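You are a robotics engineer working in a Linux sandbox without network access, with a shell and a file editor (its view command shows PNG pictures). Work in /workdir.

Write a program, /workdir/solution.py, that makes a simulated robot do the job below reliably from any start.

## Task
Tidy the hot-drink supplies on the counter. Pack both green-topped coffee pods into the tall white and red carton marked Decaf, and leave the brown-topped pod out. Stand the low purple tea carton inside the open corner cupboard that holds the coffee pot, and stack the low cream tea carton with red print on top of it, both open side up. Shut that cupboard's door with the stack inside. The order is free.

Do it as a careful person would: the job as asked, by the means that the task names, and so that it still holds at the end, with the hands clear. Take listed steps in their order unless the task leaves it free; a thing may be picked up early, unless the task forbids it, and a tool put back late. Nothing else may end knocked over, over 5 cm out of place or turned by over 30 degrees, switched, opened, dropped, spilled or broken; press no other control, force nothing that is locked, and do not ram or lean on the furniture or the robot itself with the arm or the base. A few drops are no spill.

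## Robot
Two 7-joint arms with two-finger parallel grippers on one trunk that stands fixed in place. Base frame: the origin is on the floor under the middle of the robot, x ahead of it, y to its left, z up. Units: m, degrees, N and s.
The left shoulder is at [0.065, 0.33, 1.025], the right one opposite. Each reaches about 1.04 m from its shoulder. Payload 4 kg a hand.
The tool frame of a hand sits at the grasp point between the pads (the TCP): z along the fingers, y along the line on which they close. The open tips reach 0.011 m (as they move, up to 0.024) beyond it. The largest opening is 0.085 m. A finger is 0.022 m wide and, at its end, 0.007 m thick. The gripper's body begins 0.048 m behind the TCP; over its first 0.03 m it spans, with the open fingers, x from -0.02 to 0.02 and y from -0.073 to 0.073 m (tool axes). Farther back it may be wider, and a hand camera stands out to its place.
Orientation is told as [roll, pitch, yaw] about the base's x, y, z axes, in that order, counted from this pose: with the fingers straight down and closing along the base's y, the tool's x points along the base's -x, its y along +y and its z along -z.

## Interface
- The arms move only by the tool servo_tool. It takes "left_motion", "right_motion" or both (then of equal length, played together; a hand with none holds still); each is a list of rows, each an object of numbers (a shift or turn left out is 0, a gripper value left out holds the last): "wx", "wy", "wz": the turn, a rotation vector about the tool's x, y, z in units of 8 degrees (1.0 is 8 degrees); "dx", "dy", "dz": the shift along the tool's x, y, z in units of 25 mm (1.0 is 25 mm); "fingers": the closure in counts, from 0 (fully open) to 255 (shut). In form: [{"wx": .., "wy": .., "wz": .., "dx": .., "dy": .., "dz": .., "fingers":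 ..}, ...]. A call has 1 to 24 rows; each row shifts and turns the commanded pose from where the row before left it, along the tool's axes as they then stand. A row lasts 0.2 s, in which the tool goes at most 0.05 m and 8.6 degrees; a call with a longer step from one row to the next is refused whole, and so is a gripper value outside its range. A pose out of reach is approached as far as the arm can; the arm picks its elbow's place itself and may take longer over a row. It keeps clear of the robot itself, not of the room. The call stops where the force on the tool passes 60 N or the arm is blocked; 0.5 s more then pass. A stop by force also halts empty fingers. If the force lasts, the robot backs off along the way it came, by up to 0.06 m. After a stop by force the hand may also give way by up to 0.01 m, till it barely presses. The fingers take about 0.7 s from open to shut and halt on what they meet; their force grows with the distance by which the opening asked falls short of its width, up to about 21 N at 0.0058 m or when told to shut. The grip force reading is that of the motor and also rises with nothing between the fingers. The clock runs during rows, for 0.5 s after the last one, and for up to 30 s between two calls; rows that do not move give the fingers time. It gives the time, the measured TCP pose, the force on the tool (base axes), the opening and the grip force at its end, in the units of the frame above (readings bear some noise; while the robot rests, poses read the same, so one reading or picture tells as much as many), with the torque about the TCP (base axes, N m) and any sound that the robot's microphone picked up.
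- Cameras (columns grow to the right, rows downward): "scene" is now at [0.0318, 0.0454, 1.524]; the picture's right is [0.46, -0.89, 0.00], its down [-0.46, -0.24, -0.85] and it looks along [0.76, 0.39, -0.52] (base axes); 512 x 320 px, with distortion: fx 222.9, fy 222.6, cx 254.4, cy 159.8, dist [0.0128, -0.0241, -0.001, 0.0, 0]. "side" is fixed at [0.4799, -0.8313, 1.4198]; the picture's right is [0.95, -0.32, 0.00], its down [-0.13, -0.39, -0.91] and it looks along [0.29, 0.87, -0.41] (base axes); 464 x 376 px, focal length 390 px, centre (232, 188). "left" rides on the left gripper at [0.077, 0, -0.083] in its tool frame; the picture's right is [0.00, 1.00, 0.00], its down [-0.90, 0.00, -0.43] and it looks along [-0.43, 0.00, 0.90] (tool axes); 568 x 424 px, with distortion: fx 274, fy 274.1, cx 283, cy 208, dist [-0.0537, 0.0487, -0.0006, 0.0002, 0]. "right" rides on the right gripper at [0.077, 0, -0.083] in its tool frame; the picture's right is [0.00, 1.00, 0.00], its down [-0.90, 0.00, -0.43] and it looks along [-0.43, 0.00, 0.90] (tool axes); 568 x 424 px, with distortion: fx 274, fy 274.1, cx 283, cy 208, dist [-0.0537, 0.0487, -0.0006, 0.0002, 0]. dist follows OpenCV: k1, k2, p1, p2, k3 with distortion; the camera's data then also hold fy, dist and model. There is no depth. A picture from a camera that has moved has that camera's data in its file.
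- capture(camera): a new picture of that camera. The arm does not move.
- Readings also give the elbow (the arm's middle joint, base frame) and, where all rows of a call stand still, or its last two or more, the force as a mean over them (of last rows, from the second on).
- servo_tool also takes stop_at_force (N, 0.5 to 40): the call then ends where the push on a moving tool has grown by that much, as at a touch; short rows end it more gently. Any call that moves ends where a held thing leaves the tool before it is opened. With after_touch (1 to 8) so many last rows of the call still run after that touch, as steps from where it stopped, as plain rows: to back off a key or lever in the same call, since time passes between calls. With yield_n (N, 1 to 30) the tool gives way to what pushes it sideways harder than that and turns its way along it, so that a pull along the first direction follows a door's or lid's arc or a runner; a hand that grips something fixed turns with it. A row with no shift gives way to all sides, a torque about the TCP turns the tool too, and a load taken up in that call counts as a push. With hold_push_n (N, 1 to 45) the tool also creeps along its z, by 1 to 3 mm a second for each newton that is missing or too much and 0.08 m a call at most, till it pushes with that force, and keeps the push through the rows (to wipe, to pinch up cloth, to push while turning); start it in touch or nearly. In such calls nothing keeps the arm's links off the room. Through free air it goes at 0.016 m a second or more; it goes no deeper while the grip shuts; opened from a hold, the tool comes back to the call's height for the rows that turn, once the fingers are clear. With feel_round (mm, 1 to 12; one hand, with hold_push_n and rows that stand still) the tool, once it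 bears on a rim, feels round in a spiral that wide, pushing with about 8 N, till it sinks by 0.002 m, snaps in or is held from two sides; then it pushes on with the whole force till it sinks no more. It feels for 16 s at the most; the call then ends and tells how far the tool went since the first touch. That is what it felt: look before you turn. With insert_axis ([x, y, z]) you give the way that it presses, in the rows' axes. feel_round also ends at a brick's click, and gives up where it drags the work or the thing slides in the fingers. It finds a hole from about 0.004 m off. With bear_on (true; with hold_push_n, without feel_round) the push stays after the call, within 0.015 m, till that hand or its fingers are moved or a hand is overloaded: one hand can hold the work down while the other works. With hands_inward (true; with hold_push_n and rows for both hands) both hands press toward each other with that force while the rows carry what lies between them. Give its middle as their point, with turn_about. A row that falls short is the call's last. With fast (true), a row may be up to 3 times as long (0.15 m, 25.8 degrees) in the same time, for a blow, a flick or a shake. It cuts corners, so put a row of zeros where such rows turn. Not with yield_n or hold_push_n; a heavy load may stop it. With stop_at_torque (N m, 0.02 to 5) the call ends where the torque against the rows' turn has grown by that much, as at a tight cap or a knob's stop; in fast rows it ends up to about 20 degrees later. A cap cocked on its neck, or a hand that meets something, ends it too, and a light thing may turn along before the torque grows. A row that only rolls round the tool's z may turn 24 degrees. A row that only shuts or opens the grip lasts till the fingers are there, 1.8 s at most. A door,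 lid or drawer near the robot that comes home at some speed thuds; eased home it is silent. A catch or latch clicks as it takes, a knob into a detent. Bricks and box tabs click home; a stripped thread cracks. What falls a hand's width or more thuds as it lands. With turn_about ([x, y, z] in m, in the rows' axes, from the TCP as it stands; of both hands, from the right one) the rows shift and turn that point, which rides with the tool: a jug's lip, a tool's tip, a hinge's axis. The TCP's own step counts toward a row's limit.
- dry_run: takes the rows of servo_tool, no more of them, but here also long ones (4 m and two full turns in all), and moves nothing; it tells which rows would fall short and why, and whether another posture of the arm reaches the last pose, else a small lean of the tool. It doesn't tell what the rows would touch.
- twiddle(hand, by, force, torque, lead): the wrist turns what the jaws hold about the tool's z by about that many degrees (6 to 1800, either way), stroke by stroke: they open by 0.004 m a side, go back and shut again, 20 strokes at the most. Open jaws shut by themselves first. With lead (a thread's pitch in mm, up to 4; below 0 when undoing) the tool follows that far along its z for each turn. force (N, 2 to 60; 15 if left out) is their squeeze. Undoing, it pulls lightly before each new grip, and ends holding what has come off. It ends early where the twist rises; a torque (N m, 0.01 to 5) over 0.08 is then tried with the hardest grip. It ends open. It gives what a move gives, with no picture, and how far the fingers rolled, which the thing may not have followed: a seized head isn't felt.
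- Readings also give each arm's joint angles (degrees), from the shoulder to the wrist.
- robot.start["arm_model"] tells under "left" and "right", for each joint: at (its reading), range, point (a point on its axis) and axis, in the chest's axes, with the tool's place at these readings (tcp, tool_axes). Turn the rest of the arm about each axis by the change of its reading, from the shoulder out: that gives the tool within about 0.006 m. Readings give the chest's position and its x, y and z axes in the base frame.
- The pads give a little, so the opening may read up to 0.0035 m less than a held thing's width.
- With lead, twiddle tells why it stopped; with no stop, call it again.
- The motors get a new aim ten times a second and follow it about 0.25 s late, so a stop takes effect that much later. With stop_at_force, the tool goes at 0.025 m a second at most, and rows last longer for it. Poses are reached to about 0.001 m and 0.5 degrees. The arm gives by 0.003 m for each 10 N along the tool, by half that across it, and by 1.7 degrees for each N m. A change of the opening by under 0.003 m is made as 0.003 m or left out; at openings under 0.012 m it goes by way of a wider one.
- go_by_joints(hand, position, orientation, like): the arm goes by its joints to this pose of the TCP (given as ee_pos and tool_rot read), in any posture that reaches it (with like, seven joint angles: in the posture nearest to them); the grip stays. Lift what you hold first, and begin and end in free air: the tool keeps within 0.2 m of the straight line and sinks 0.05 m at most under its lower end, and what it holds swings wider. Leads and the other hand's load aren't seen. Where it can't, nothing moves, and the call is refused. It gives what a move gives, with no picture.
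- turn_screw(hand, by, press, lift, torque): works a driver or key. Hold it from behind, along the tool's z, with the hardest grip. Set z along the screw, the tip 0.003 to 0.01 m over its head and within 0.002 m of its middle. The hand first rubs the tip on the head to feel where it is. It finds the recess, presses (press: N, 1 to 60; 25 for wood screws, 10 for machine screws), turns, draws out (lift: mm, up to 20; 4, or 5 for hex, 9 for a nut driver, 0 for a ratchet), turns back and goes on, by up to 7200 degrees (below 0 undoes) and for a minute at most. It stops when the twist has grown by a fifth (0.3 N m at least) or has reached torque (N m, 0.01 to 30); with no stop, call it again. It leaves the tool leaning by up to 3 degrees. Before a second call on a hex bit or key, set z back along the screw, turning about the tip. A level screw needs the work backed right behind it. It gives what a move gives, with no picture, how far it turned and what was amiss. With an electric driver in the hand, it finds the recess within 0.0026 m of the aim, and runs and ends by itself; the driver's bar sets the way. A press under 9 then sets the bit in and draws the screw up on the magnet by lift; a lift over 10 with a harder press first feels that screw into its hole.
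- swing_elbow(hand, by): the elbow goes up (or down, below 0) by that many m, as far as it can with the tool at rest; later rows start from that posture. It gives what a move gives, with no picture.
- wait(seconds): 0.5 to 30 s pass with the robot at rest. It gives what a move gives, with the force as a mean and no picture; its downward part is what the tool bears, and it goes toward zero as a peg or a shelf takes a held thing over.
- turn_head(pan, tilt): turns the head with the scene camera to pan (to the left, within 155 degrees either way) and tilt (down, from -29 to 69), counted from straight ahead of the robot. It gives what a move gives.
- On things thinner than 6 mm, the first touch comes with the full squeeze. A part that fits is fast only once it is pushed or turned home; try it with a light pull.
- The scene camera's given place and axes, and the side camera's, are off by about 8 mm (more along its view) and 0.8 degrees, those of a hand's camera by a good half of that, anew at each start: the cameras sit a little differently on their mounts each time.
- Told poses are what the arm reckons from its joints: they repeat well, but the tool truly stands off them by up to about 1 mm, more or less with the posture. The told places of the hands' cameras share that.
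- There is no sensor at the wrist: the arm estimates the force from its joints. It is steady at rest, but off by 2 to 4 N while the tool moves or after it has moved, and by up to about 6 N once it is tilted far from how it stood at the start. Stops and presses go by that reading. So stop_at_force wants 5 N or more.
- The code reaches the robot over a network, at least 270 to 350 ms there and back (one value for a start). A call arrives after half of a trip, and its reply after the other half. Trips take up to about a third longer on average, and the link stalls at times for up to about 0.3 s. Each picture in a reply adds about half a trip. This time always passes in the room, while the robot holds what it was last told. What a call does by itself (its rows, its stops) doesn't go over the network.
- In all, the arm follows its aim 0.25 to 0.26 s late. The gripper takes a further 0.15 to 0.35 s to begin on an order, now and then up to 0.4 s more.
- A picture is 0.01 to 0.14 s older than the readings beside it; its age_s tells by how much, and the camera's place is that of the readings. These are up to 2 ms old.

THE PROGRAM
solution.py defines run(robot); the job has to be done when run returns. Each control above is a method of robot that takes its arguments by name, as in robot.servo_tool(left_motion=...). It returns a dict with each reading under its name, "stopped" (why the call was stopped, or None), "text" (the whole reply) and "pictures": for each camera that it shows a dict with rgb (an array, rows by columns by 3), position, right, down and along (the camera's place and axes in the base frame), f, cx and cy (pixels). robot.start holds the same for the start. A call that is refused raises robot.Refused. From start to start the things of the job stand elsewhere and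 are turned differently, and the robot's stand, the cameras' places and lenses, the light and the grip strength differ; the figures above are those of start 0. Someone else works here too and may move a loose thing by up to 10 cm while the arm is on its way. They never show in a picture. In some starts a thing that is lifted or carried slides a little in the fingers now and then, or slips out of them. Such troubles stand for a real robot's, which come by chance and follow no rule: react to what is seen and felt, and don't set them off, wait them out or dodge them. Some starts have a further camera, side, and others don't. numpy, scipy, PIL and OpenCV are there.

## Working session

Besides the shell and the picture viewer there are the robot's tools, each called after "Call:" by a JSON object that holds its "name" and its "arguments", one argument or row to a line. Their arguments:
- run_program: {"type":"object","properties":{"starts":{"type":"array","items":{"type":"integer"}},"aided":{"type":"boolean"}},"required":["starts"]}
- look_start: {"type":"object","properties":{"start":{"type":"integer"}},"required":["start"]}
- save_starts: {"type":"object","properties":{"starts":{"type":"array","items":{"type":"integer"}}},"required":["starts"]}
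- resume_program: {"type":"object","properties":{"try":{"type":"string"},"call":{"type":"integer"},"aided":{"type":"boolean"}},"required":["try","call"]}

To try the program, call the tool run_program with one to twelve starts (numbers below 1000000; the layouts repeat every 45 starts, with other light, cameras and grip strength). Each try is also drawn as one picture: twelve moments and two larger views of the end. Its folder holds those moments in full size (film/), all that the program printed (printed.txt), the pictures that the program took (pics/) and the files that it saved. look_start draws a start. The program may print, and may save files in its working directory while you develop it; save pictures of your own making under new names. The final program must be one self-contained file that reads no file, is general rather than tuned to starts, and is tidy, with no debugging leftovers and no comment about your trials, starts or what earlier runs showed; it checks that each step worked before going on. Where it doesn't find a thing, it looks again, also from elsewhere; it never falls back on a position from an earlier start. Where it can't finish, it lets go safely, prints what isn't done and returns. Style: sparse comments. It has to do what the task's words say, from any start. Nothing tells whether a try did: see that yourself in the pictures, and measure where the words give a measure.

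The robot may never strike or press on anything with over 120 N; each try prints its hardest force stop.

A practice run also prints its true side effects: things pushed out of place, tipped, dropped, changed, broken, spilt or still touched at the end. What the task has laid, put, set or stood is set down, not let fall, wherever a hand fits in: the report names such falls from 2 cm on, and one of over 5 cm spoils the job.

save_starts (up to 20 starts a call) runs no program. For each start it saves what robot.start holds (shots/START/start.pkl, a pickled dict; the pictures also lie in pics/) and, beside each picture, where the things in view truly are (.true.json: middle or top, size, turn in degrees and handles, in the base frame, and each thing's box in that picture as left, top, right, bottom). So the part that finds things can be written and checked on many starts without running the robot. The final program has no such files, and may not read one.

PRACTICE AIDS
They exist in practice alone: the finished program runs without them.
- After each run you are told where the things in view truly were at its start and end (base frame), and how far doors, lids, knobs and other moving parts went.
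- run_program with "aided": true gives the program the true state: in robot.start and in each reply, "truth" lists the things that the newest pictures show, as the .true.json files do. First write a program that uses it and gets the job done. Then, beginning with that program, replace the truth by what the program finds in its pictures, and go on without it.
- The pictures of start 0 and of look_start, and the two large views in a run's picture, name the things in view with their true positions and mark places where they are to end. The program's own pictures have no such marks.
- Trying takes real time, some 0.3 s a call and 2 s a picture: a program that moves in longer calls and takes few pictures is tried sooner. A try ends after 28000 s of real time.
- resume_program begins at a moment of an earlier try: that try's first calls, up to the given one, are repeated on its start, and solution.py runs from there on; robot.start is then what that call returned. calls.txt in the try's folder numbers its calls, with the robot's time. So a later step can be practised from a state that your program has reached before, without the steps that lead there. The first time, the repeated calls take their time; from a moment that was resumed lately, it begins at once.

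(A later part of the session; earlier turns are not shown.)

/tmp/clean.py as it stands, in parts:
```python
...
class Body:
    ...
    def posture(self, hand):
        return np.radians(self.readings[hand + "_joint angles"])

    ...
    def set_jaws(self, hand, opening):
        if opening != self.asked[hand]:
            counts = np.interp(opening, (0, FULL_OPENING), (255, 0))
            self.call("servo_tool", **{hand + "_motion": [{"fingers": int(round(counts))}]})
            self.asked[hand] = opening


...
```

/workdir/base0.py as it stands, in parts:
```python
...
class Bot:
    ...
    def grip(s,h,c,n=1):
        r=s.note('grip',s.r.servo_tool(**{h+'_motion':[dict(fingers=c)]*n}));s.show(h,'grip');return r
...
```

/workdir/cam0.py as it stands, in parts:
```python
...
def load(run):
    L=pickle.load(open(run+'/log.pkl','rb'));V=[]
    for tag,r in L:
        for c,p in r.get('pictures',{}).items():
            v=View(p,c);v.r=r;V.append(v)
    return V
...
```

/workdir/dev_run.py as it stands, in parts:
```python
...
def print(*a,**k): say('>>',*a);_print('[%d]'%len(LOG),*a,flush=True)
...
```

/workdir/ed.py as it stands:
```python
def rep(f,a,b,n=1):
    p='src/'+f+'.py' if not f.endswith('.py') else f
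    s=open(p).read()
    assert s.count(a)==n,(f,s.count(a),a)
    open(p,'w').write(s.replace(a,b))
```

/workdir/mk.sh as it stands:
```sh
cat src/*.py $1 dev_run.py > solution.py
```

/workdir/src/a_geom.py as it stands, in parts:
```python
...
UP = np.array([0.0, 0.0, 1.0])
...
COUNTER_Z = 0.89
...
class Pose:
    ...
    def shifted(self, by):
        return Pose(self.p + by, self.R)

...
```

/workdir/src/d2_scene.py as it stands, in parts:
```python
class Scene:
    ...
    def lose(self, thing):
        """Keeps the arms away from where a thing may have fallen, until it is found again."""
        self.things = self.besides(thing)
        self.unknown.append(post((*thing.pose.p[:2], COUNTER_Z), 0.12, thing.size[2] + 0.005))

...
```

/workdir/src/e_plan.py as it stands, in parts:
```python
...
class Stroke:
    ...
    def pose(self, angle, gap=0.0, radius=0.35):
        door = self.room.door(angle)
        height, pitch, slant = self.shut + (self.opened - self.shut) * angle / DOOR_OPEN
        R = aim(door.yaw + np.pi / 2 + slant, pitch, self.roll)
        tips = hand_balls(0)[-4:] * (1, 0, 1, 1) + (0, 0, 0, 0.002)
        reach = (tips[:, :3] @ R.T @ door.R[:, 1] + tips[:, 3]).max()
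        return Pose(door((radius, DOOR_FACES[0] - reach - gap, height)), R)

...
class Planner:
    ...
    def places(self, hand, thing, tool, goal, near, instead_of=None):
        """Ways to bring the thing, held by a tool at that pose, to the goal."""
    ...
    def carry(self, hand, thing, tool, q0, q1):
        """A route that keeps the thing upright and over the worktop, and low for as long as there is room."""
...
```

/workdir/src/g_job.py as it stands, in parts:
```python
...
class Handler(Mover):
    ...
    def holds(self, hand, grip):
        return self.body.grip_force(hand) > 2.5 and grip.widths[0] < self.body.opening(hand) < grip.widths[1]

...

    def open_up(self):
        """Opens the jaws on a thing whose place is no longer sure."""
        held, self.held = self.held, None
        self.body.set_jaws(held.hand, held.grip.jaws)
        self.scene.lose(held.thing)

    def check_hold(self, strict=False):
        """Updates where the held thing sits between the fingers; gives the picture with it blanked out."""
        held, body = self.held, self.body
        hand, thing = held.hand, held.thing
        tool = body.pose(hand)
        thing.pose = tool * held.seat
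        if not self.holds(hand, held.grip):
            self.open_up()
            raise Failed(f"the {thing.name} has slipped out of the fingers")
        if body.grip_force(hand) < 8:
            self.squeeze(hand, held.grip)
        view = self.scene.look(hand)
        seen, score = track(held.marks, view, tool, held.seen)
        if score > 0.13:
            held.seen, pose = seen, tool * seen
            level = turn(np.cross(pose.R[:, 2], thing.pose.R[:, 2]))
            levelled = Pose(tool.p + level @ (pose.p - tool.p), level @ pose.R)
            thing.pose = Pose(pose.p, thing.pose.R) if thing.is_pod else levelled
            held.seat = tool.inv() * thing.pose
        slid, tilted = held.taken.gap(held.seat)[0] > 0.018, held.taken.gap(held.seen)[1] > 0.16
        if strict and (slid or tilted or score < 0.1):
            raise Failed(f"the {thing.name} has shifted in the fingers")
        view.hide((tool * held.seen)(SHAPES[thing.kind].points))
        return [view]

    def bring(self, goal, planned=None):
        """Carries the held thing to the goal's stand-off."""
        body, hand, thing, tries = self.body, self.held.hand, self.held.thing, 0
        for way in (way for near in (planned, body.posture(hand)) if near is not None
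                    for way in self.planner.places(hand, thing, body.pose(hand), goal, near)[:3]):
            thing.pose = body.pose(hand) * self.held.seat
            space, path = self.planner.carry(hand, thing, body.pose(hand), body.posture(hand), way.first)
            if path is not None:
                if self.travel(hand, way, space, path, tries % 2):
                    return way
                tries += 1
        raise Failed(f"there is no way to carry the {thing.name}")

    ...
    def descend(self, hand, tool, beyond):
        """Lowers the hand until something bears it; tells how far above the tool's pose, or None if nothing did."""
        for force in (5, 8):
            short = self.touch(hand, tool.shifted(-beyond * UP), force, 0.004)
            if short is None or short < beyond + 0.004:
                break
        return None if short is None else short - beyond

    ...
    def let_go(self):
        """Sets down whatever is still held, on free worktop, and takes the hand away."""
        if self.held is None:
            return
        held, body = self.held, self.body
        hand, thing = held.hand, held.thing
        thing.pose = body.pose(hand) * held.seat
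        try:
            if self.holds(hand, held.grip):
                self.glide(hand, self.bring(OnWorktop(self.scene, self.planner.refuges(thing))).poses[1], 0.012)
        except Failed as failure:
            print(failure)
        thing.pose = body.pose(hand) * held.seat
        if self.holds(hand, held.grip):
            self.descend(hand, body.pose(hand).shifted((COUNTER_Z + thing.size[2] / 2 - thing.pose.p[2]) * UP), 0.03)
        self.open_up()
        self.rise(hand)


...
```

```bash
cd /workdir; python - <<'EOF'
from ed import rep
rep('g_job','''    def open_up(self):
''','''    def carried(self):
        """The held thing, moved to where the hand now has it."""
        held = self.held
        held.thing.pose = self.body.pose(held.hand) * held.seat
        return held.thing

    def open_up(self):
''')
rep('g_job','''        held, self.held = self.held, None
        self.body.set_jaws(held.hand, held.grip.jaws)
        self.scene.lose(held.thing)
''','''        self.scene.lose(self.carried())
        held, self.held = self.held, None
        self.body.set_jaws(held.hand, held.grip.jaws)
''')
rep('g_job','''        hand, thing = held.hand, held.thing
        tool = body.pose(hand)
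        thing.pose = tool * held.seat
        if not self.holds''','''        hand, thing, tool = held.hand, self.carried(), body.pose(held.hand)
        if not self.holds''')
rep('g_job','''        body, hand, thing, tries = self.body, self.held.hand, self.held.thing, 0
        for way in (way for near in (planned, body.posture(hand)) if near is not None
                    for way in self.planner.places(hand, thing, body.pose(hand), goal, near)[:3]):
            thing.pose = body.pose(hand) * self.held.seat
            space, path = self.planner.carry(hand, thing, body.pose(hand), body.posture(hand), way.first)
''','''        body, hand, tries = self.body, self.held.hand, 0
        for way in (way for near in (planned, body.posture(hand)) if near is not None
                    for way in self.planner.places(hand, self.carried(), body.pose(hand), goal, near)[:3]):
            space, path = self.planner.carry(hand, self.carried(), body.pose(hand), body.posture(hand), way.first)
''')
rep('g_job','''f"there is no way to carry the {thing.name}")''','''f"there is no way to carry the {self.held.thing.name}")''')
rep('g_job','''        hand, thing = held.hand, held.thing
        thing.pose = body.pose(hand) * held.seat
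        try:
''','''        hand, thing = held.hand, self.carried()
        try:
''')
rep('g_job','''        thing.pose = body.pose(hand) * held.seat
        if self.holds(hand, held.grip):
            self.descend(hand, body.pose(hand).shifted((COUNTER_Z + thing.size[2] / 2 - thing.pose.p[2]) * UP), 0.03)
''','''        if self.holds(hand, held.grip):
            height = self.carried().pose.p[2] - thing.size[2] / 2 - COUNTER_Z
            self.descend(hand, body.pose(hand).shifted(-height * UP), 0.03)
''')
EOF
sh mk.sh; grep -n "def carried" -B2 -A48 src/g_job.py | cut -d- -f2- | head -60;  grep -l " 0.04 " runs/02[2-9]*/log.txt runs/03*/log.txt | tr '\n' ' '
```

```text
        return True

148:    def carried(self):
        """The held thing, moved to where the hand now has it."""
        held = self.held
        held.thing.pose = self.body.pose(held.hand) * held.seat
        return held.thing

    def open_up(self):
        """Opens the jaws on a thing whose place is no longer sure."""
        self.scene.lose(self.carried())
        held, self.held = self.held, None
        self.body.set_jaws(held.hand, held.grip.jaws)

    def check_hold(self, strict=False):
        """Updates where the held thing sits between the fingers; gives the picture with it blanked out."""
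        held, body = self.held, self.body
        hand, thing, tool = held.hand, self.carried(), body.pose(held.hand)
        if not self.holds(hand, held.grip):
            self.open_up()
            raise Failed(f"the {thing.name} has slipped out of the fingers")
        if body.grip_force(hand) < 8:
            self.squeeze(hand, held.grip)
        view = self.scene.look(hand)
        seen, score = track(held.marks, view, tool, held.seen)
        if score > 0.13:
            held.seen, pose = seen, tool * seen
            level = turn(np.cross(pose.R[:, 2], thing.pose.R[:, 2]))
            levelled = Pose(tool.p + level @ (pose.p - tool.p), level @ pose.R)
            thing.pose = Pose(pose.p, thing.pose.R) if thing.is_pod else levelled
            held.seat = tool.inv() * thing.pose
        slid, tilted = held.taken.gap(held.seat)[0] > 0.018, held.taken.gap(held.seen)[1] > 0.16
        if strict and (slid or tilted or score < 0.1):
            raise Failed(f"the {thing.name} has shifted in the fingers")
        view.hide((tool * held.seen)(SHAPES[thing.kind].points))
        return [view]

    def bring(self, goal, planned=None):
        """Carries the held thing to the goal's stand-off."""
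        body, hand, tries = self.body, self.held.hand, 0
        for way in (way for near in (planned, body.posture(hand)) if near is not None
                    for way in self.planner.places(hand, self.carried(), body.pose(hand), goal, near)[:3]):
            space, path = self.planner.carry(hand, self.carried(), body.pose(hand), body.posture(hand), way.first)
            if path is not None:
                if self.travel(hand, way, space, path, tries % 2):
                    return way
                tries += 1
        raise Failed(f"there is no way to carry the {self.held.thing.name}")

    def glance(self):
        """Turns the hand aside for a picture past the carton that it holds."""
runs/024_start62/log.txt runs/024_start63/log.txt runs/027_start68/log.txt runs/027_start76/log.txt runs/028_start78/log.txt runs/028_start81/log.txt runs/029_start83/log.txt runs/033_start185/log.txt 
```

Call:
{"name": "run_program", "arguments": {
  "starts": [152,153,158,166,168,230],
  "aided": true
}}

```text
start 152: the program ran to its end; ended at 668 s after 255 calls; force stops 0; side effects: none; picture: runs/035_start152/film.png
truly, at the start (base frame, m): decaf coffee pod middle [0.564, -0.215, 0.91], turned -89.0 degrees; coffee pod box middle [0.692, -0.041, 0.965], turned -150.0 degrees; decaf coffee pod middle [0.533, -0.284, 0.91], turned 25.0 degrees; tea box middle [0.906, 0.161, 0.929], turned 83.0 degrees; appliance garage top [0.757, 0.824, 0.91], turned -45.0 degrees; tea box middle [0.684, 0.166, 0.929], turned -96.0 degrees; appliance garage door middle [0.338, 0.685, 1.098], turned to 95.0 degrees (shut 0.0, open 95.0); microwave start button middle [0.326, 0.647, 1.385], slid to -0.0 (shut 0.0, open 0.002); microwave stop button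 middle [0.282, 0.647, 1.385], slid to -0.0 (shut 0.0, open 0.002); microwave time dial middle [0.304, 0.638, 1.507], turned to 0.0 degrees (shut 0.0, open 330.0)
truly, at the end (base frame, m): decaf coffee pod middle [0.688, -0.042, 0.913], turned -55.0 degrees; coffee pod box middle [0.692, -0.041, 0.965], turned -150.0 degrees; decaf coffee pod middle [0.688, -0.055, 0.953], turned 112.0 degrees; tea box middle [0.735, 0.725, 0.947], turned -147.0 degrees; appliance garage top [0.757, 0.824, 0.91], turned -45.0 degrees; tea box middle [0.739, 0.728, 1.028], turned -146.0 degrees; appliance garage door middle [0.616, 0.683, 1.098], turned to -0.0 degrees (shut 0.0, open 95.0); microwave start button middle [0.326, 0.647, 1.385], slid to -0.0 (shut 0.0, open 0.002); microwave stop button middle [0.282, 0.647, 1.385], slid to -0.0 (shut 0.0, open 0.002); microwave time dial middle [0.304, 0.638, 1.507], turned to 0.0 degrees (shut 0.0, open 330.0)
truly, parts that move: appliance garage door turns from 0 (shut) to 95 (open) degrees: 95 at the start, -0 to 95 on the way, -0 at the end; microwave start button slides from 0 (shut) to 2 (open) mm: -0 at the start, -0 to -0 on the way, -0 at the end; microwave stop button slides from 0 (shut) to 2 (open) mm: -0 at the start, -0 to -0 on the way, -0 at the end; microwave time dial turns from 0 (shut) to 330 (open) degrees: 0 at the start, 0 to 0 on the way, 0 at the end; utensil cabinet top drawer slides from 0 (shut) to 390 (open) mm: 0 at the start, 0 to 0 on the way, 0 at the end; gas range front left knob turns from 0 (shut) to 160 (open) degrees: 0 at the start, 0 to 0 on the way, 0 at the end; corner cabinet drawer slides from 0 (shut) to 380 (open) mm: 0 at the start, 0 to 0 on the way, 0 at the end; gas range back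 left knob turns from 0 (shut) to 160 (open) degrees: 0 at the start, 0 to 0 on the way, 0 at the end
[57] the green pod is not between the fingers
[158] the left arm was stopped in row 6 (left hand): the held thing left the tool; the commanded pose is now the measured one
[255] Done.

start 153: the program ran to its end; ended at 551 s after 212 calls; force stops 0; side effects: none; picture: runs/035_start153/film.png
truly, at the start (base frame, m): decaf coffee pod middle [0.572, -0.005, 0.91], turned -113.0 degrees; coffee pod box middle [0.824, -0.124, 0.965], turned 61.0 degrees; decaf coffee pod middle [0.692, -0.35, 0.91], turned 60.0 degrees; tea box middle [0.883, 0.136, 0.929], turned -142.0 degrees; appliance garage top [0.757, 0.774, 0.91], turned -45.0 degrees; tea box middle [0.69, 0.118, 0.929], turned 14.0 degrees; appliance garage door middle [0.338, 0.635, 1.098], turned to 95.0 degrees (shut 0.0, open 95.0); microwave stop button middle [0.282, 0.597, 1.385], slid to -0.0 (shut 0.0, open 0.002); microwave start button middle [0.326, 0.597, 1.385], slid to -0.0 (shut 0.0, open 0.002)
truly, at the end (base frame, m): decaf coffee pod middle [0.813, -0.127, 0.913], turned -152.0 degrees; coffee pod box middle [0.824, -0.124, 0.965], turned 61.0 degrees; decaf coffee pod middle [0.82, -0.109, 0.953], turned 32.0 degrees; tea box middle [0.733, 0.675, 0.947], turned -123.0 degrees; appliance garage top [0.757, 0.774, 0.91], turned -45.0 degrees; tea box middle [0.732, 0.674, 1.028], turned 57.0 degrees; appliance garage door middle [0.616, 0.633, 1.098], turned to -0.0 degrees (shut 0.0, open 95.0); microwave start button middle [0.326, 0.597, 1.385], slid to -0.0 (shut 0.0, open 0.002); microwave stop button middle [0.282, 0.597, 1.385], slid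 to -0.0 (shut 0.0, open 0.002); microwave time dial middle [0.304, 0.588, 1.507], turned to 0.0 degrees (shut 0.0, open 330.0); microwave door middle [0.024, 0.613, 1.5], turned to 0.0 degrees (shut 0.0, open 100.0)
truly, parts that move: appliance garage door turns from 0 (shut) to 95 (open) degrees: 95 at the start, -0 to 95 on the way, -0 at the end; microwave stop button slides from 0 (shut) to 2 (open) mm: -0 at the start, -0 to -0 on the way, -0 at the end; microwave start button slides from 0 (shut) to 2 (open) mm: -0 at the start, -0 to -0 on the way, -0 at the end; utensil cabinet top drawer slides from 0 (shut) to 390 (open) mm: 0 at the start, 0 to 0 on the way, 0 at the end; gas range front left knob turns from 0 (shut) to 160 (open) degrees: 0 at the start, 0 to 0 on the way, 0 at the end; microwave door turns from 0 (shut) to 100 (open) degrees: 0 at the start, 0 to 0 on the way, 0 at the end; corner cabinet drawer slides from 0 (shut) to 380 (open) mm: 0 at the start, 0 to 0 on the way, 0 at the end; utensil cabinet middle drawer slides from 0 (shut) to 390 (open) mm: 0 at the start, 0 to 0 on the way, 0 at the end
[58] the green pod is not between the fingers
[212] Done.

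start 158: the program ran to its end; ended at 844 s after 326 calls; force stops 0; side effects: none; picture: runs/035_start158/film.png
truly, at the start (base frame, m): decaf coffee pod middle [0.644, -0.039, 0.91], turned -43.0 degrees; coffee pod box middle [0.776, 0.023, 0.965], turned -142.0 degrees; decaf coffee pod middle [0.788, -0.1, 0.91], turned 35.0 degrees; tea box middle [0.878, 0.194, 0.929], turned 40.0 degrees; appliance garage top [0.757, 0.774, 0.91], turned -45.0 degrees; tea box middle [0.696, 0.189, 0.929], turned 81.0 degrees; appliance garage door middle [0.338, 0.635, 1.098], turned to 95.0 degrees (shut 0.0, open 95.0); microwave start button middle [0.326, 0.597, 1.385], slid to -0.0 (shut 0.0, open 0.002); microwave time dial middle [0.304, 0.588, 1.507], turned to 0.0 degrees (shut 0.0, open 330.0)
truly, at the end (base frame, m): decaf coffee pod middle [0.771, 0.012, 0.913], turned 1.0 degrees; coffee pod box middle [0.776, 0.023, 0.965], turned -142.0 degrees; decaf coffee pod middle [0.771, 0.028, 0.953], turned 59.0 degrees; tea box middle [0.732, 0.677, 0.947], turned 45.0 degrees; appliance garage top [0.757, 0.774, 0.91], turned -45.0 degrees; tea box middle [0.733, 0.677, 1.028], turned 45.0 degrees; appliance garage door middle [0.616, 0.633, 1.098], turned to -0.0 degrees (shut 0.0, open 95.0); microwave start button middle [0.326, 0.597, 1.385], slid to -0.0 (shut 0.0, open 0.002); microwave time dial middle [0.304, 0.588, 1.507], turned to 0.0 degrees (shut 0.0, open 330.0)
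truly, parts that move: appliance garage door turns from 0 (shut) to 95 (open) degrees: 95 at the start, -0 to 95 on the way, -0 at the end; microwave start button slides from 0 (shut) to 2 (open) mm: -0 at the start, -0 to -0 on the way, -0 at the end; microwave time dial turns from 0 (shut) to 330 (open) degrees: 0 at the start, 0 to 0 on the way, 0 at the end; corner cabinet drawer slides from 0 (shut) to 380 (open) mm: 0 at the start, 0 to 0 on the way, 0 at the end; utensil cabinet top drawer slides from 0 (shut) to 390 (open) mm: 0 at the start, 0 to 0 on the way, 0 at the end; utensil cabinet middle drawer slides from 0 (shut) to 390 (open) mm: 0 at the start, 0 to 0 on the way, 0 at the end; gas range front left knob turns from 0 (shut) to 160 (open) degrees: 0 at the start, 0 to 0 on the way, 0 at the end
[83] the right arm was stopped in row 7 (right hand): the held thing left the tool; the commanded pose is now the measured one
[124] the left arm was stopped in row 5 (left hand): the held thing left the tool; the commanded pose is now the measured one
[160] the left hand was stopped in row 5 (left hand): the held thing left the tool; the commanded pose is now the measured one
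[240] the left arm was stopped in row 14 (left hand): the held thing left the tool; the commanded pose is now the measured one
[326] Done.

start 166: the program ran to its end; ended at 477 s after 185 calls; force stops 0; side effects: none; picture: runs/035_start166/film.png
truly, at the start (base frame, m): decaf coffee pod middle [0.633, -0.093, 0.91], turned -171.0 degrees; coffee pod box middle [0.944, 0.111, 0.965], turned -108.0 degrees; decaf coffee pod middle [0.65, 0.004, 0.91], turned -4.0 degrees; tea box middle [0.794, 0.229, 0.929], turned 70.0 degrees; appliance garage top [0.807, 0.774, 0.91], turned -45.0 degrees; tea box middle [0.637, 0.189, 0.929], turned -131.0 degrees; appliance garage door middle [0.388, 0.635, 1.098], turned to 95.0 degrees (shut 0.0, open 95.0); microwave stop button middle [0.332, 0.597, 1.385], slid to -0.0 (shut 0.0, open 0.002); microwave start button middle [0.376, 0.597, 1.385], slid to -0.0 (shut 0.0, open 0.002)
truly, at the end (base frame, m): decaf coffee pod middle [0.928, 0.103, 0.953], turned -114.0 degrees; coffee pod box middle [0.944, 0.111, 0.965], turned -108.0 degrees; decaf coffee pod middle [0.937, 0.119, 0.913], turned 13.0 degrees; tea box middle [0.783, 0.673, 0.947], turned -135.0 degrees; appliance garage top [0.807, 0.774, 0.91], turned -45.0 degrees; tea box middle [0.781, 0.674, 1.028], turned -135.0 degrees; appliance garage door middle [0.666, 0.633, 1.098], turned to -0.0 degrees (shut 0.0, open 95.0); microwave stop button middle [0.332, 0.597, 1.385], slid to -0.0 (shut 0.0, open 0.002); microwave door middle [0.074, 0.613, 1.5], turned to 0.0 degrees (shut 0.0, open 100.0)
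truly, parts that move: appliance garage door turns from 0 (shut) to 95 (open) degrees: 95 at the start, -0 to 95 on the way, -0 at the end; microwave stop button slides from 0 (shut) to 2 (open) mm: -0 at the start, -0 to -0 on the way, -0 at the end; microwave start button slides from 0 (shut) to 2 (open) mm: -0 at the start, -0 to -0 on the way, -0 at the end; utensil cabinet top drawer slides from 0 (shut) to 390 (open) mm: 0 at the start, 0 to 0 on the way, 0 at the end; microwave door turns from 0 (shut) to 100 (open) degrees: 0 at the start, 0 to 0 on the way, 0 at the end; corner cabinet drawer slides from 0 (shut) to 380 (open) mm: 0 at the start, 0 to 0 on the way, 0 at the end; utensil cabinet middle drawer slides from 0 (shut) to 390 (open) mm: 0 at the start, 0 to 0 on the way, 0 at the end; gas range front left knob turns from 0 (shut) to 160 (open) degrees: 0 at the start, 0 to 0 on the way, 0 at the end
[185] Done.

start 168: the program ran to its end; ended at 1023 s after 396 calls; force stops 0; side effects: none; picture: runs/035_start168/film.png
truly, at the start (base frame, m): decaf coffee pod middle [0.537, -0.143, 0.91], turned -146.0 degrees; coffee pod box middle [0.803, -0.047, 0.965], turned -61.0 degrees; decaf coffee pod middle [0.67, -0.313, 0.91], turned 105.0 degrees; tea box middle [0.878, 0.159, 0.929], turned -102.0 degrees; appliance garage top [0.757, 0.774, 0.91], turned -45.0 degrees; tea box middle [0.56, 0.197, 0.929], turned -73.0 degrees; appliance garage door middle [0.338, 0.635, 1.098], turned to 95.0 degrees (shut 0.0, open 95.0); microwave start button middle [0.326, 0.597, 1.385], slid to -0.0 (shut 0.0, open 0.002); microwave stop button middle [0.282, 0.597, 1.385], slid to -0.0 (shut 0.0, open 0.002); microwave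 time dial middle [0.304, 0.588, 1.507], turned to 0.0 degrees (shut 0.0, open 330.0)
truly, at the end (base frame, m): decaf coffee pod middle [0.811, -0.059, 0.952], turned -61.0 degrees; coffee pod box middle [0.803, -0.047, 0.965], turned -61.0 degrees; decaf coffee pod middle [0.795, -0.052, 0.913], turned 84.0 degrees; tea box middle [0.734, 0.677, 0.947], turned 45.0 degrees; appliance garage top [0.757, 0.774, 0.91], turned -45.0 degrees; tea box middle [0.734, 0.674, 1.028], turned 45.0 degrees; appliance garage door middle [0.616, 0.633, 1.098], turned to -0.0 degrees (shut 0.0, open 95.0); microwave start button middle [0.326, 0.597, 1.385], slid to -0.0 (shut 0.0, open 0.002); microwave stop button middle [0.282, 0.597, 1.385], slid to -0.0 (shut 0.0, open 0.002); microwave time dial middle [0.304, 0.588, 1.507], turned to 0.0 degrees (shut 0.0, open 330.0)
truly, parts that move: appliance garage door turns from 0 (shut) to 95 (open) degrees: 95 at the start, -0 to 95 on the way, -0 at the end; microwave start button slides from 0 (shut) to 2 (open) mm: -0 at the start, -0 to -0 on the way, -0 at the end; microwave stop button slides from 0 (shut) to 2 (open) mm: -0 at the start, -0 to -0 on the way, -0 at the end; microwave time dial turns from 0 (shut) to 330 (open) degrees: 0 at the start, 0 to 0 on the way, 0 at the end; utensil cabinet top drawer slides from 0 (shut) to 390 (open) mm: 0 at the start, 0 to 0 on the way, 0 at the end; microwave door turns from 0 (shut) to 100 (open) degrees: 0 at the start, 0 to 0 on the way, 0 at the end; corner cabinet drawer slides from 0 (shut) to 380 (open) mm: 0 at the start, 0 to 0 on the way, 0 at the end; utensil cabinet middle drawer slides from 0 (shut) to 390 (open) mm: 0 at the start, 0 to 0 on the way, 0 at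 the end
[102] the left arm was stopped (left hand): the held thing left the tool; the commanded pose is now the measured one
[136] the left hand was stopped in row 5 (left hand): the held thing left the tool; the commanded pose is now the measured one
[171] the left arm was stopped (left hand): the held thing left the tool; the commanded pose is now the measured one
[207] the left arm was stopped in row 5 (left hand): the held thing left the tool; the commanded pose is now the measured one
[243] the left arm was stopped in row 8 (left hand): the held thing left the tool; the commanded pose is now the measured one
[300] the left arm was stopped (left hand): the held thing left the tool; the commanded pose is now the measured one
[396] Done.

start 230: the program ran to its end; ended at 692 s after 254 calls; force stops 0; side effects: none; picture: runs/035_start230/film.png
truly, at the start (base frame, m): decaf coffee pod middle [0.702, 0.016, 0.91], turned 72.0 degrees; coffee pod box middle [0.873, -0.327, 0.965], turned -31.0 degrees; decaf coffee pod middle [0.57, -0.126, 0.91], turned 54.0 degrees; tea box middle [0.903, 0.026, 0.929], turned -76.0 degrees; appliance garage top [0.807, 0.774, 0.91], turned -45.0 degrees; tea box middle [0.592, 0.173, 0.929], turned -146.0 degrees; appliance garage door middle [0.388, 0.635, 1.098], turned to 95.0 degrees (shut 0.0, open 95.0); microwave stop button middle [0.332, 0.597, 1.385], slid to -0.0 (shut 0.0, open 0.002); microwave start button middle [0.376, 0.597, 1.385], slid to -0.0 (shut 0.0, open 0.002); gas range front left knob middle [0.505, -0.533, 0.803], turned to 0.0 degrees (shut 0.0, open 160.0)
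truly, at the end (base frame, m): decaf coffee pod middle [0.877, -0.311, 0.951], turned 16.0 degrees; coffee pod box middle [0.873, -0.327, 0.965], turned -31.0 degrees; decaf coffee pod middle [0.87, -0.341, 0.915], turned 64.0 degrees; tea box middle [0.785, 0.674, 0.947], turned 45.0 degrees; appliance garage top [0.807, 0.774, 0.91], turned -45.0 degrees; tea box middle [0.783, 0.672, 1.028], turned -135.0 degrees; appliance garage door middle [0.666, 0.633, 1.098], turned to -0.0 degrees (shut 0.0, open 95.0); microwave stop button middle [0.332, 0.597, 1.385], slid to -0.0 (shut 0.0, open 0.002); microwave start button middle [0.376, 0.597, 1.385], slid to -0.0 (shut 0.0, open 0.002); microwave door middle [0.074, 0.613, 1.5], turned to 0.0 degrees (shut 0.0, open 100.0)
truly, parts that move: appliance garage door turns from 0 (shut) to 95 (open) degrees: 95 at the start, -0 to 95 on the way, -0 at the end; microwave stop button slides from 0 (shut) to 2 (open) mm: -0 at the start, -0 to -0 on the way, -0 at the end; microwave start button slides from 0 (shut) to 2 (open) mm: -0 at the start, -0 to -0 on the way, -0 at the end; gas range front left knob turns from 0 (shut) to 160 (open) degrees: 0 at the start, 0 to 0 on the way, 0 at the end; utensil cabinet top drawer slides from 0 (shut) to 390 (open) mm: 0 at the start, 0 to 0 on the way, 0 at the end; microwave door turns from 0 (shut) to 100 (open) degrees: 0 at the start, 0 to 0 on the way, 0 at the end; corner cabinet drawer slides from 0 (shut) to 380 (open) mm: 0 at the start, 0 to 0 on the way, 0 at the end; utensil cabinet middle drawer slides from 0 (shut) to 390 (open) mm: 0 at the start, 0 to 0 on the way, 0 at the end
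[33] the green pod is not between the fingers
[71] the right arm was stopped in row 13 (right hand): the held thing left the tool; the commanded pose is now the measured one
[254] Done.
```

```bash
cd /workdir; cp solution.py dev_v3.py; cat src/*.py > solution.py; cp solution.py clean_v3.py; grep -h "move \|>>\|squeeze\|hold\|stock" runs/035_start168/log.txt | sed 's/ r[0-9]*\]/]/' | cut -c1-125 | sed -n 10,70p; for s in 152 153 230; do echo == $s; grep -B4 -A1 "not between" runs/035_start$s/log.txt | sed 's/ r[0-9]*\]/]/' | cut -c1-260; done
```

```text
[58 t160]    hold s0.39 e[-2  0  1] F19 slid 1 turned 0
[60 t165]    hold s0.35 e[-1  1  1] F19 slid 1 turned 0
[62 t170]    hold s0.41 e[-2  0  0] F19 slid 1 turned 0
[65 t175]    hold s0.39 e[-2  0  1] F19 slid 1 turned 0
[69 t181] move purple carton OnWorktop left 45 0.04 1.35
[77 t200]    squeeze 0.0021 29.4
[79 t202]    hold s0.32 e[-1  2 -3]-1 tilt3 F30 slid 4 turned 3
[82 t213]    hold s0.24 e[-2  1 -2]-0 tilt3 F29 slid 3 turned 3
[84 t216]    hold s0.25 e[-2  1 -3]-0 tilt3 F29 slid 3 turned 3
[90 t226] move purple carton OnShelf left 39 0.085 0.45
[99 t247]    squeeze 0.0644 12.6
[101 t249]    hold s0.44 e[-1  1  1]-0 F12 slid 1 turned 0
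[102 t254] >> the left arm was stopped (left hand): the held thing left the tool; the commanded pose is now the measured one
[127 t319] stock 9 views; decaf [ 0.34 -0.32  0.96] e[-1  1  0]0; cream [ 0.1  -0.08  0.93] e[-1  1  0]-0; brown [ 0.29 -0.53
[127 t319] move purple carton OnShelf left 46 0.085 0.37
[135 t343]    squeeze 0.0644 13.2
[136 t345] >> the left hand was stopped in row 5 (left hand): the held thing left the tool; the commanded pose is now the mea
[160 t414] stock 9 views; decaf [ 0.34 -0.32  0.96] e[-1  1  0]0; cream [ 0.1  -0.08  0.93] e[-1  1  0]-0; brown [ 0.29 -0.53
[160 t414] move purple carton OnShelf left 32 0.085 0.42
[168 t440]    squeeze 0.0644 12.5
[170 t442]    hold s0.44 e[0 1 0]0 F12 slid 1 turned 0
[171 t447] >> the left arm was stopped (left hand): the held thing left the tool; the commanded pose is now the measured one
[196 t510] stock 9 views; decaf [ 0.34 -0.32  0.96] e[0 1 0]-0; cream [ 0.1  -0.08  0.93] e[-1  1  0]-0; brown [ 0.29 -0.53  
[196 t510] move purple carton OnShelf left 55 0.085 0.61
[204 t532]    squeeze 0.0644 12.8
[206 t534]    hold s0.46 e[ 0  0 -2]0 F12 slid 3 turned 0
[207 t538] >> the left arm was stopped in row 5 (left hand): the held thing left the tool; the commanded pose is now the meas
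[232 t600] stock 9 views; decaf [ 0.34 -0.32  0.96] e[-1  0  0]-0; cream [ 0.1  -0.08  0.93] e[-1  1  0]-0; brown [ 0.29 -0.5
[232 t600] move purple carton OnShelf left 55 0.085 0.61
[240 t622]    squeeze 0.0644 12.4
[242 t624]    hold s0.45 e[ 1  0 -1]-0 F12 slid 4 turned 1
[243 t628] >> the left arm was stopped in row 8 (left hand): the held thing left the tool; the commanded pose is now the meas
[267 t694] stock 9 views; decaf [ 0.34 -0.32  0.96] e[-1  1  0]-0; cream [ 0.1  -0.08  0.93] e[-1  1  0]-0; brown [ 0.29 -0.5
[267 t694] move purple carton OnShelf left 39 0.085 0.20
[275 t716]    squeeze 0.0644 12.3
[277 t718]    hold s0.43 e[ 0  0 -1]0 F12 slid 2 turned 0
[279 t722]    hold s0.38 e[ 0  0 -2]-0 F13 slid 2 turned 1
[281 t727]    hold s0.39 e[-1  0 -2]-0 F13 slid 1 turned 1
[287 t739] move cream carton OnPurple left 39 0.085 0.36
[297 t761]    squeeze 0.0648 12.9
[299 t763]    hold s0.48 e[ 1  1 -1]1 F13 slid 1 turned 1
[300 t767] >> the left arm was stopped (left hand): the held thing left the tool; the commanded pose is now the measured one
[325 t826] stock 9 views; decaf [ 0.34 -0.32  0.96] e[0 1 0]-0; brown [ 0.29 -0.53  0.91] e[-1  0  0]; purple [0.27 0.4  0.95
[325 t826] move cream carton OnPurple left 25 0.085 0.58
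[333 t854]    squeeze 0.0648 13.2
[335 t856]    hold s0.46 e[ 0  2 -1]0 F13 slid 1 turned 0
[346 t880]    hold s0.33 e[-1  1  2]1 tilt3 F14 slid 4 turned 3
[348 t883]    hold s0.33 e[-1  1  1]1 tilt3 F13 slid 4 turned 3
[351 t891]    hold s0.32 e[-1  1  1]0 tilt3 F13 slid 4 turned 3
[380 t965] stock 9 views; purple [0.27 0.4  0.95] e[-1 -1  2]1; cream [0.27 0.4  1.03] e[-2  0 -1]1; decaf [ 0.34 -0.32  0.96
[396 t1023] >> Done.
== 152
[48 t144] move green pod IntoDecaf right 60 0.078 0.21
[51 t152]    follow green m6.0 e[ 0 -1  0] 
[53 t154]    follow green m5.9 e[ 0 -1  0] 
[55 t158]    follow green m5.7 e[ 0 -1  0] MOVED
[57 t162] >> the green pod is not between the fingers
[79 t235] stock 9 views; decaf [ 0.23 -0.36  0.96] e[1 1 0]-0; purple [ 0.45 -0.16  0.93] e[3 0 0]-0; cream [ 0.23 -0.16  0.93] e[1 1 0]0; brown [ 0.25 -0.67  0.91] e[ 0 -1  0]; green [ 0.15 -0.64  0.91] e[0 0 0]
== 153
[49 t154] move green pod IntoDecaf right 48 0.078 0.27
[52 t160]    follow green m6.8 e[-1 -1  0] 
[54 t163]    follow green m5.6 e[-1 -1  0] 
[56 t167]    follow green m6.1 e[-1  0  0] MOVED
[58 t172] >> the green pod is not between the fingers
[82 t236] stock 9 views; decaf [ 0.37 -0.4   0.96] e[ 0 -1  0]-1; purple [ 0.42 -0.14  0.93] e[0 0 0]-0; cream [ 0.23 -0.16  0.93] e[-1  0  0]-0; brown [ 0.22 -0.52  0.91] e[ 0 -1  0]; green [ 0.33 -0.63  0.91] e[ 0 -1  0]
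== 230
[22 t78] move green pod IntoDecaf right 48 0.078 0.43
[27 t117]    follow green m5.3 e[ 0 -1  0] 
[29 t119]    follow green m5.5 e[ 0 -1  0] 
[31 t123]    follow green m5.3 e[0 0 0] MOVED
[33 t128] >> the green pod is not between the fingers
[57 t203] stock 9 views; decaf [ 0.36 -0.6   0.96] e[ 0 -1  0]0; purple [ 0.39 -0.25  0.93] e[1 0 0]0; cream [ 0.08 -0.1   0.93] e[ 0 -1  0]1; brown [ 0.25 -0.64  0.91] e[ 0 -1  0]; green [ 0.24 -0.26  0.91] e[0 0 0]; green [ 0.06 -0.4   0.91] e[ 0 -1  0]
```

```bash
cd /workdir; python - <<'EOF'
import pickle,numpy as np
for s,c in((152,55),(153,56),(230,31)):
    L=pickle.load(open(f'runs/035_start{s}/log.pkl','rb'))
    for i in(c-3,c-2,c-1):
        n,r=L[i]
        if n=='capture':
            T=r['truth'];T=T['things'] if isinstance(T,dict) else T
            print(s,i,[(np.round(t['centre'],3).tolist(),t['yaw'],t['tilt']) for t in T if t['name']=='decaf coffee pod'])
        else: print(s,i,n,r['right_ee_pos'],r['left_ee_pos'],r['right_force'],r['stopped'])
EOF
```

```text
152 52 [([0.687, -0.042, 0.913], -55.0, 0), ([0.533, -0.284, 0.91], 25.0, 0)]
152 53 servo_tool [0.5309, -0.2869, 0.9336] [0.3108, 0.3305, 1.3014] [-1.7, 1.4, 1.7] None
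152 54 [([0.687, -0.042, 0.913], -55.0, 0), ([0.606, -0.313, 0.91], 24.0, 0)]
153 53 [([0.823, -0.129, 0.913], -151.0, 0), ([0.692, -0.35, 0.91], 60.0, 0)]
153 54 servo_tool [0.6882, -0.3524, 0.9345] [0.3099, 0.33, 1.3015] [0.0, -0.9, 1.1] None
153 55 [([0.823, -0.129, 0.913], -151.0, 0), ([0.79, -0.351, 0.91], 59.0, 0)]
230 28 [([0.702, 0.016, 0.91], 72.0, 0), ([0.57, -0.126, 0.91], 54.0, 0)]
230 29 servo_tool [0.7006, 0.0122, 0.9385] [0.3104, 0.3291, 1.3012] [-1.9, -0.2, 6.8] None
230 30 [([0.753, 0.011, 0.91], 70.0, 0), ([0.57, -0.126, 0.91], 54.0, 0)]
```

```bash
cd /workdir; cmp solution.py clean_v3.py && echo clean; grep -n "#" solution.py | cut -c1-160; grep -n "open(\|truth\|pickle\|import " solution.py; awk 'length>120' solution.py | wc -l; wc -l solution.py
```

```text
clean
29:# The cupboard's frame: origin under the middle of its sill, x into it, y to the left.
38:# The worktop's frame: origin at the right end of the diagonal edge, x toward the tiled wall.
42:# Places to look at, in the worktop's frame: x, y, height, and the hand's swerve and pitch in degrees.
376:                # Where the wrist passes through straight, the servo may swing the elbow anywhere.
927:        # Glare can bleach a thing, so a clear outline is enough where one was expected; nowhere else.
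1696:        # Jaws that are set to just the thing's width press hard, so the first step goes well past it.
2:import itertools
3:from dataclasses import dataclass
4:from functools import cached_property
6:import cv2
7:import numpy as np
8:from scipy.optimize import least_squares
9:from scipy.spatial.transform import Rotation
0
2055 solution.py
```

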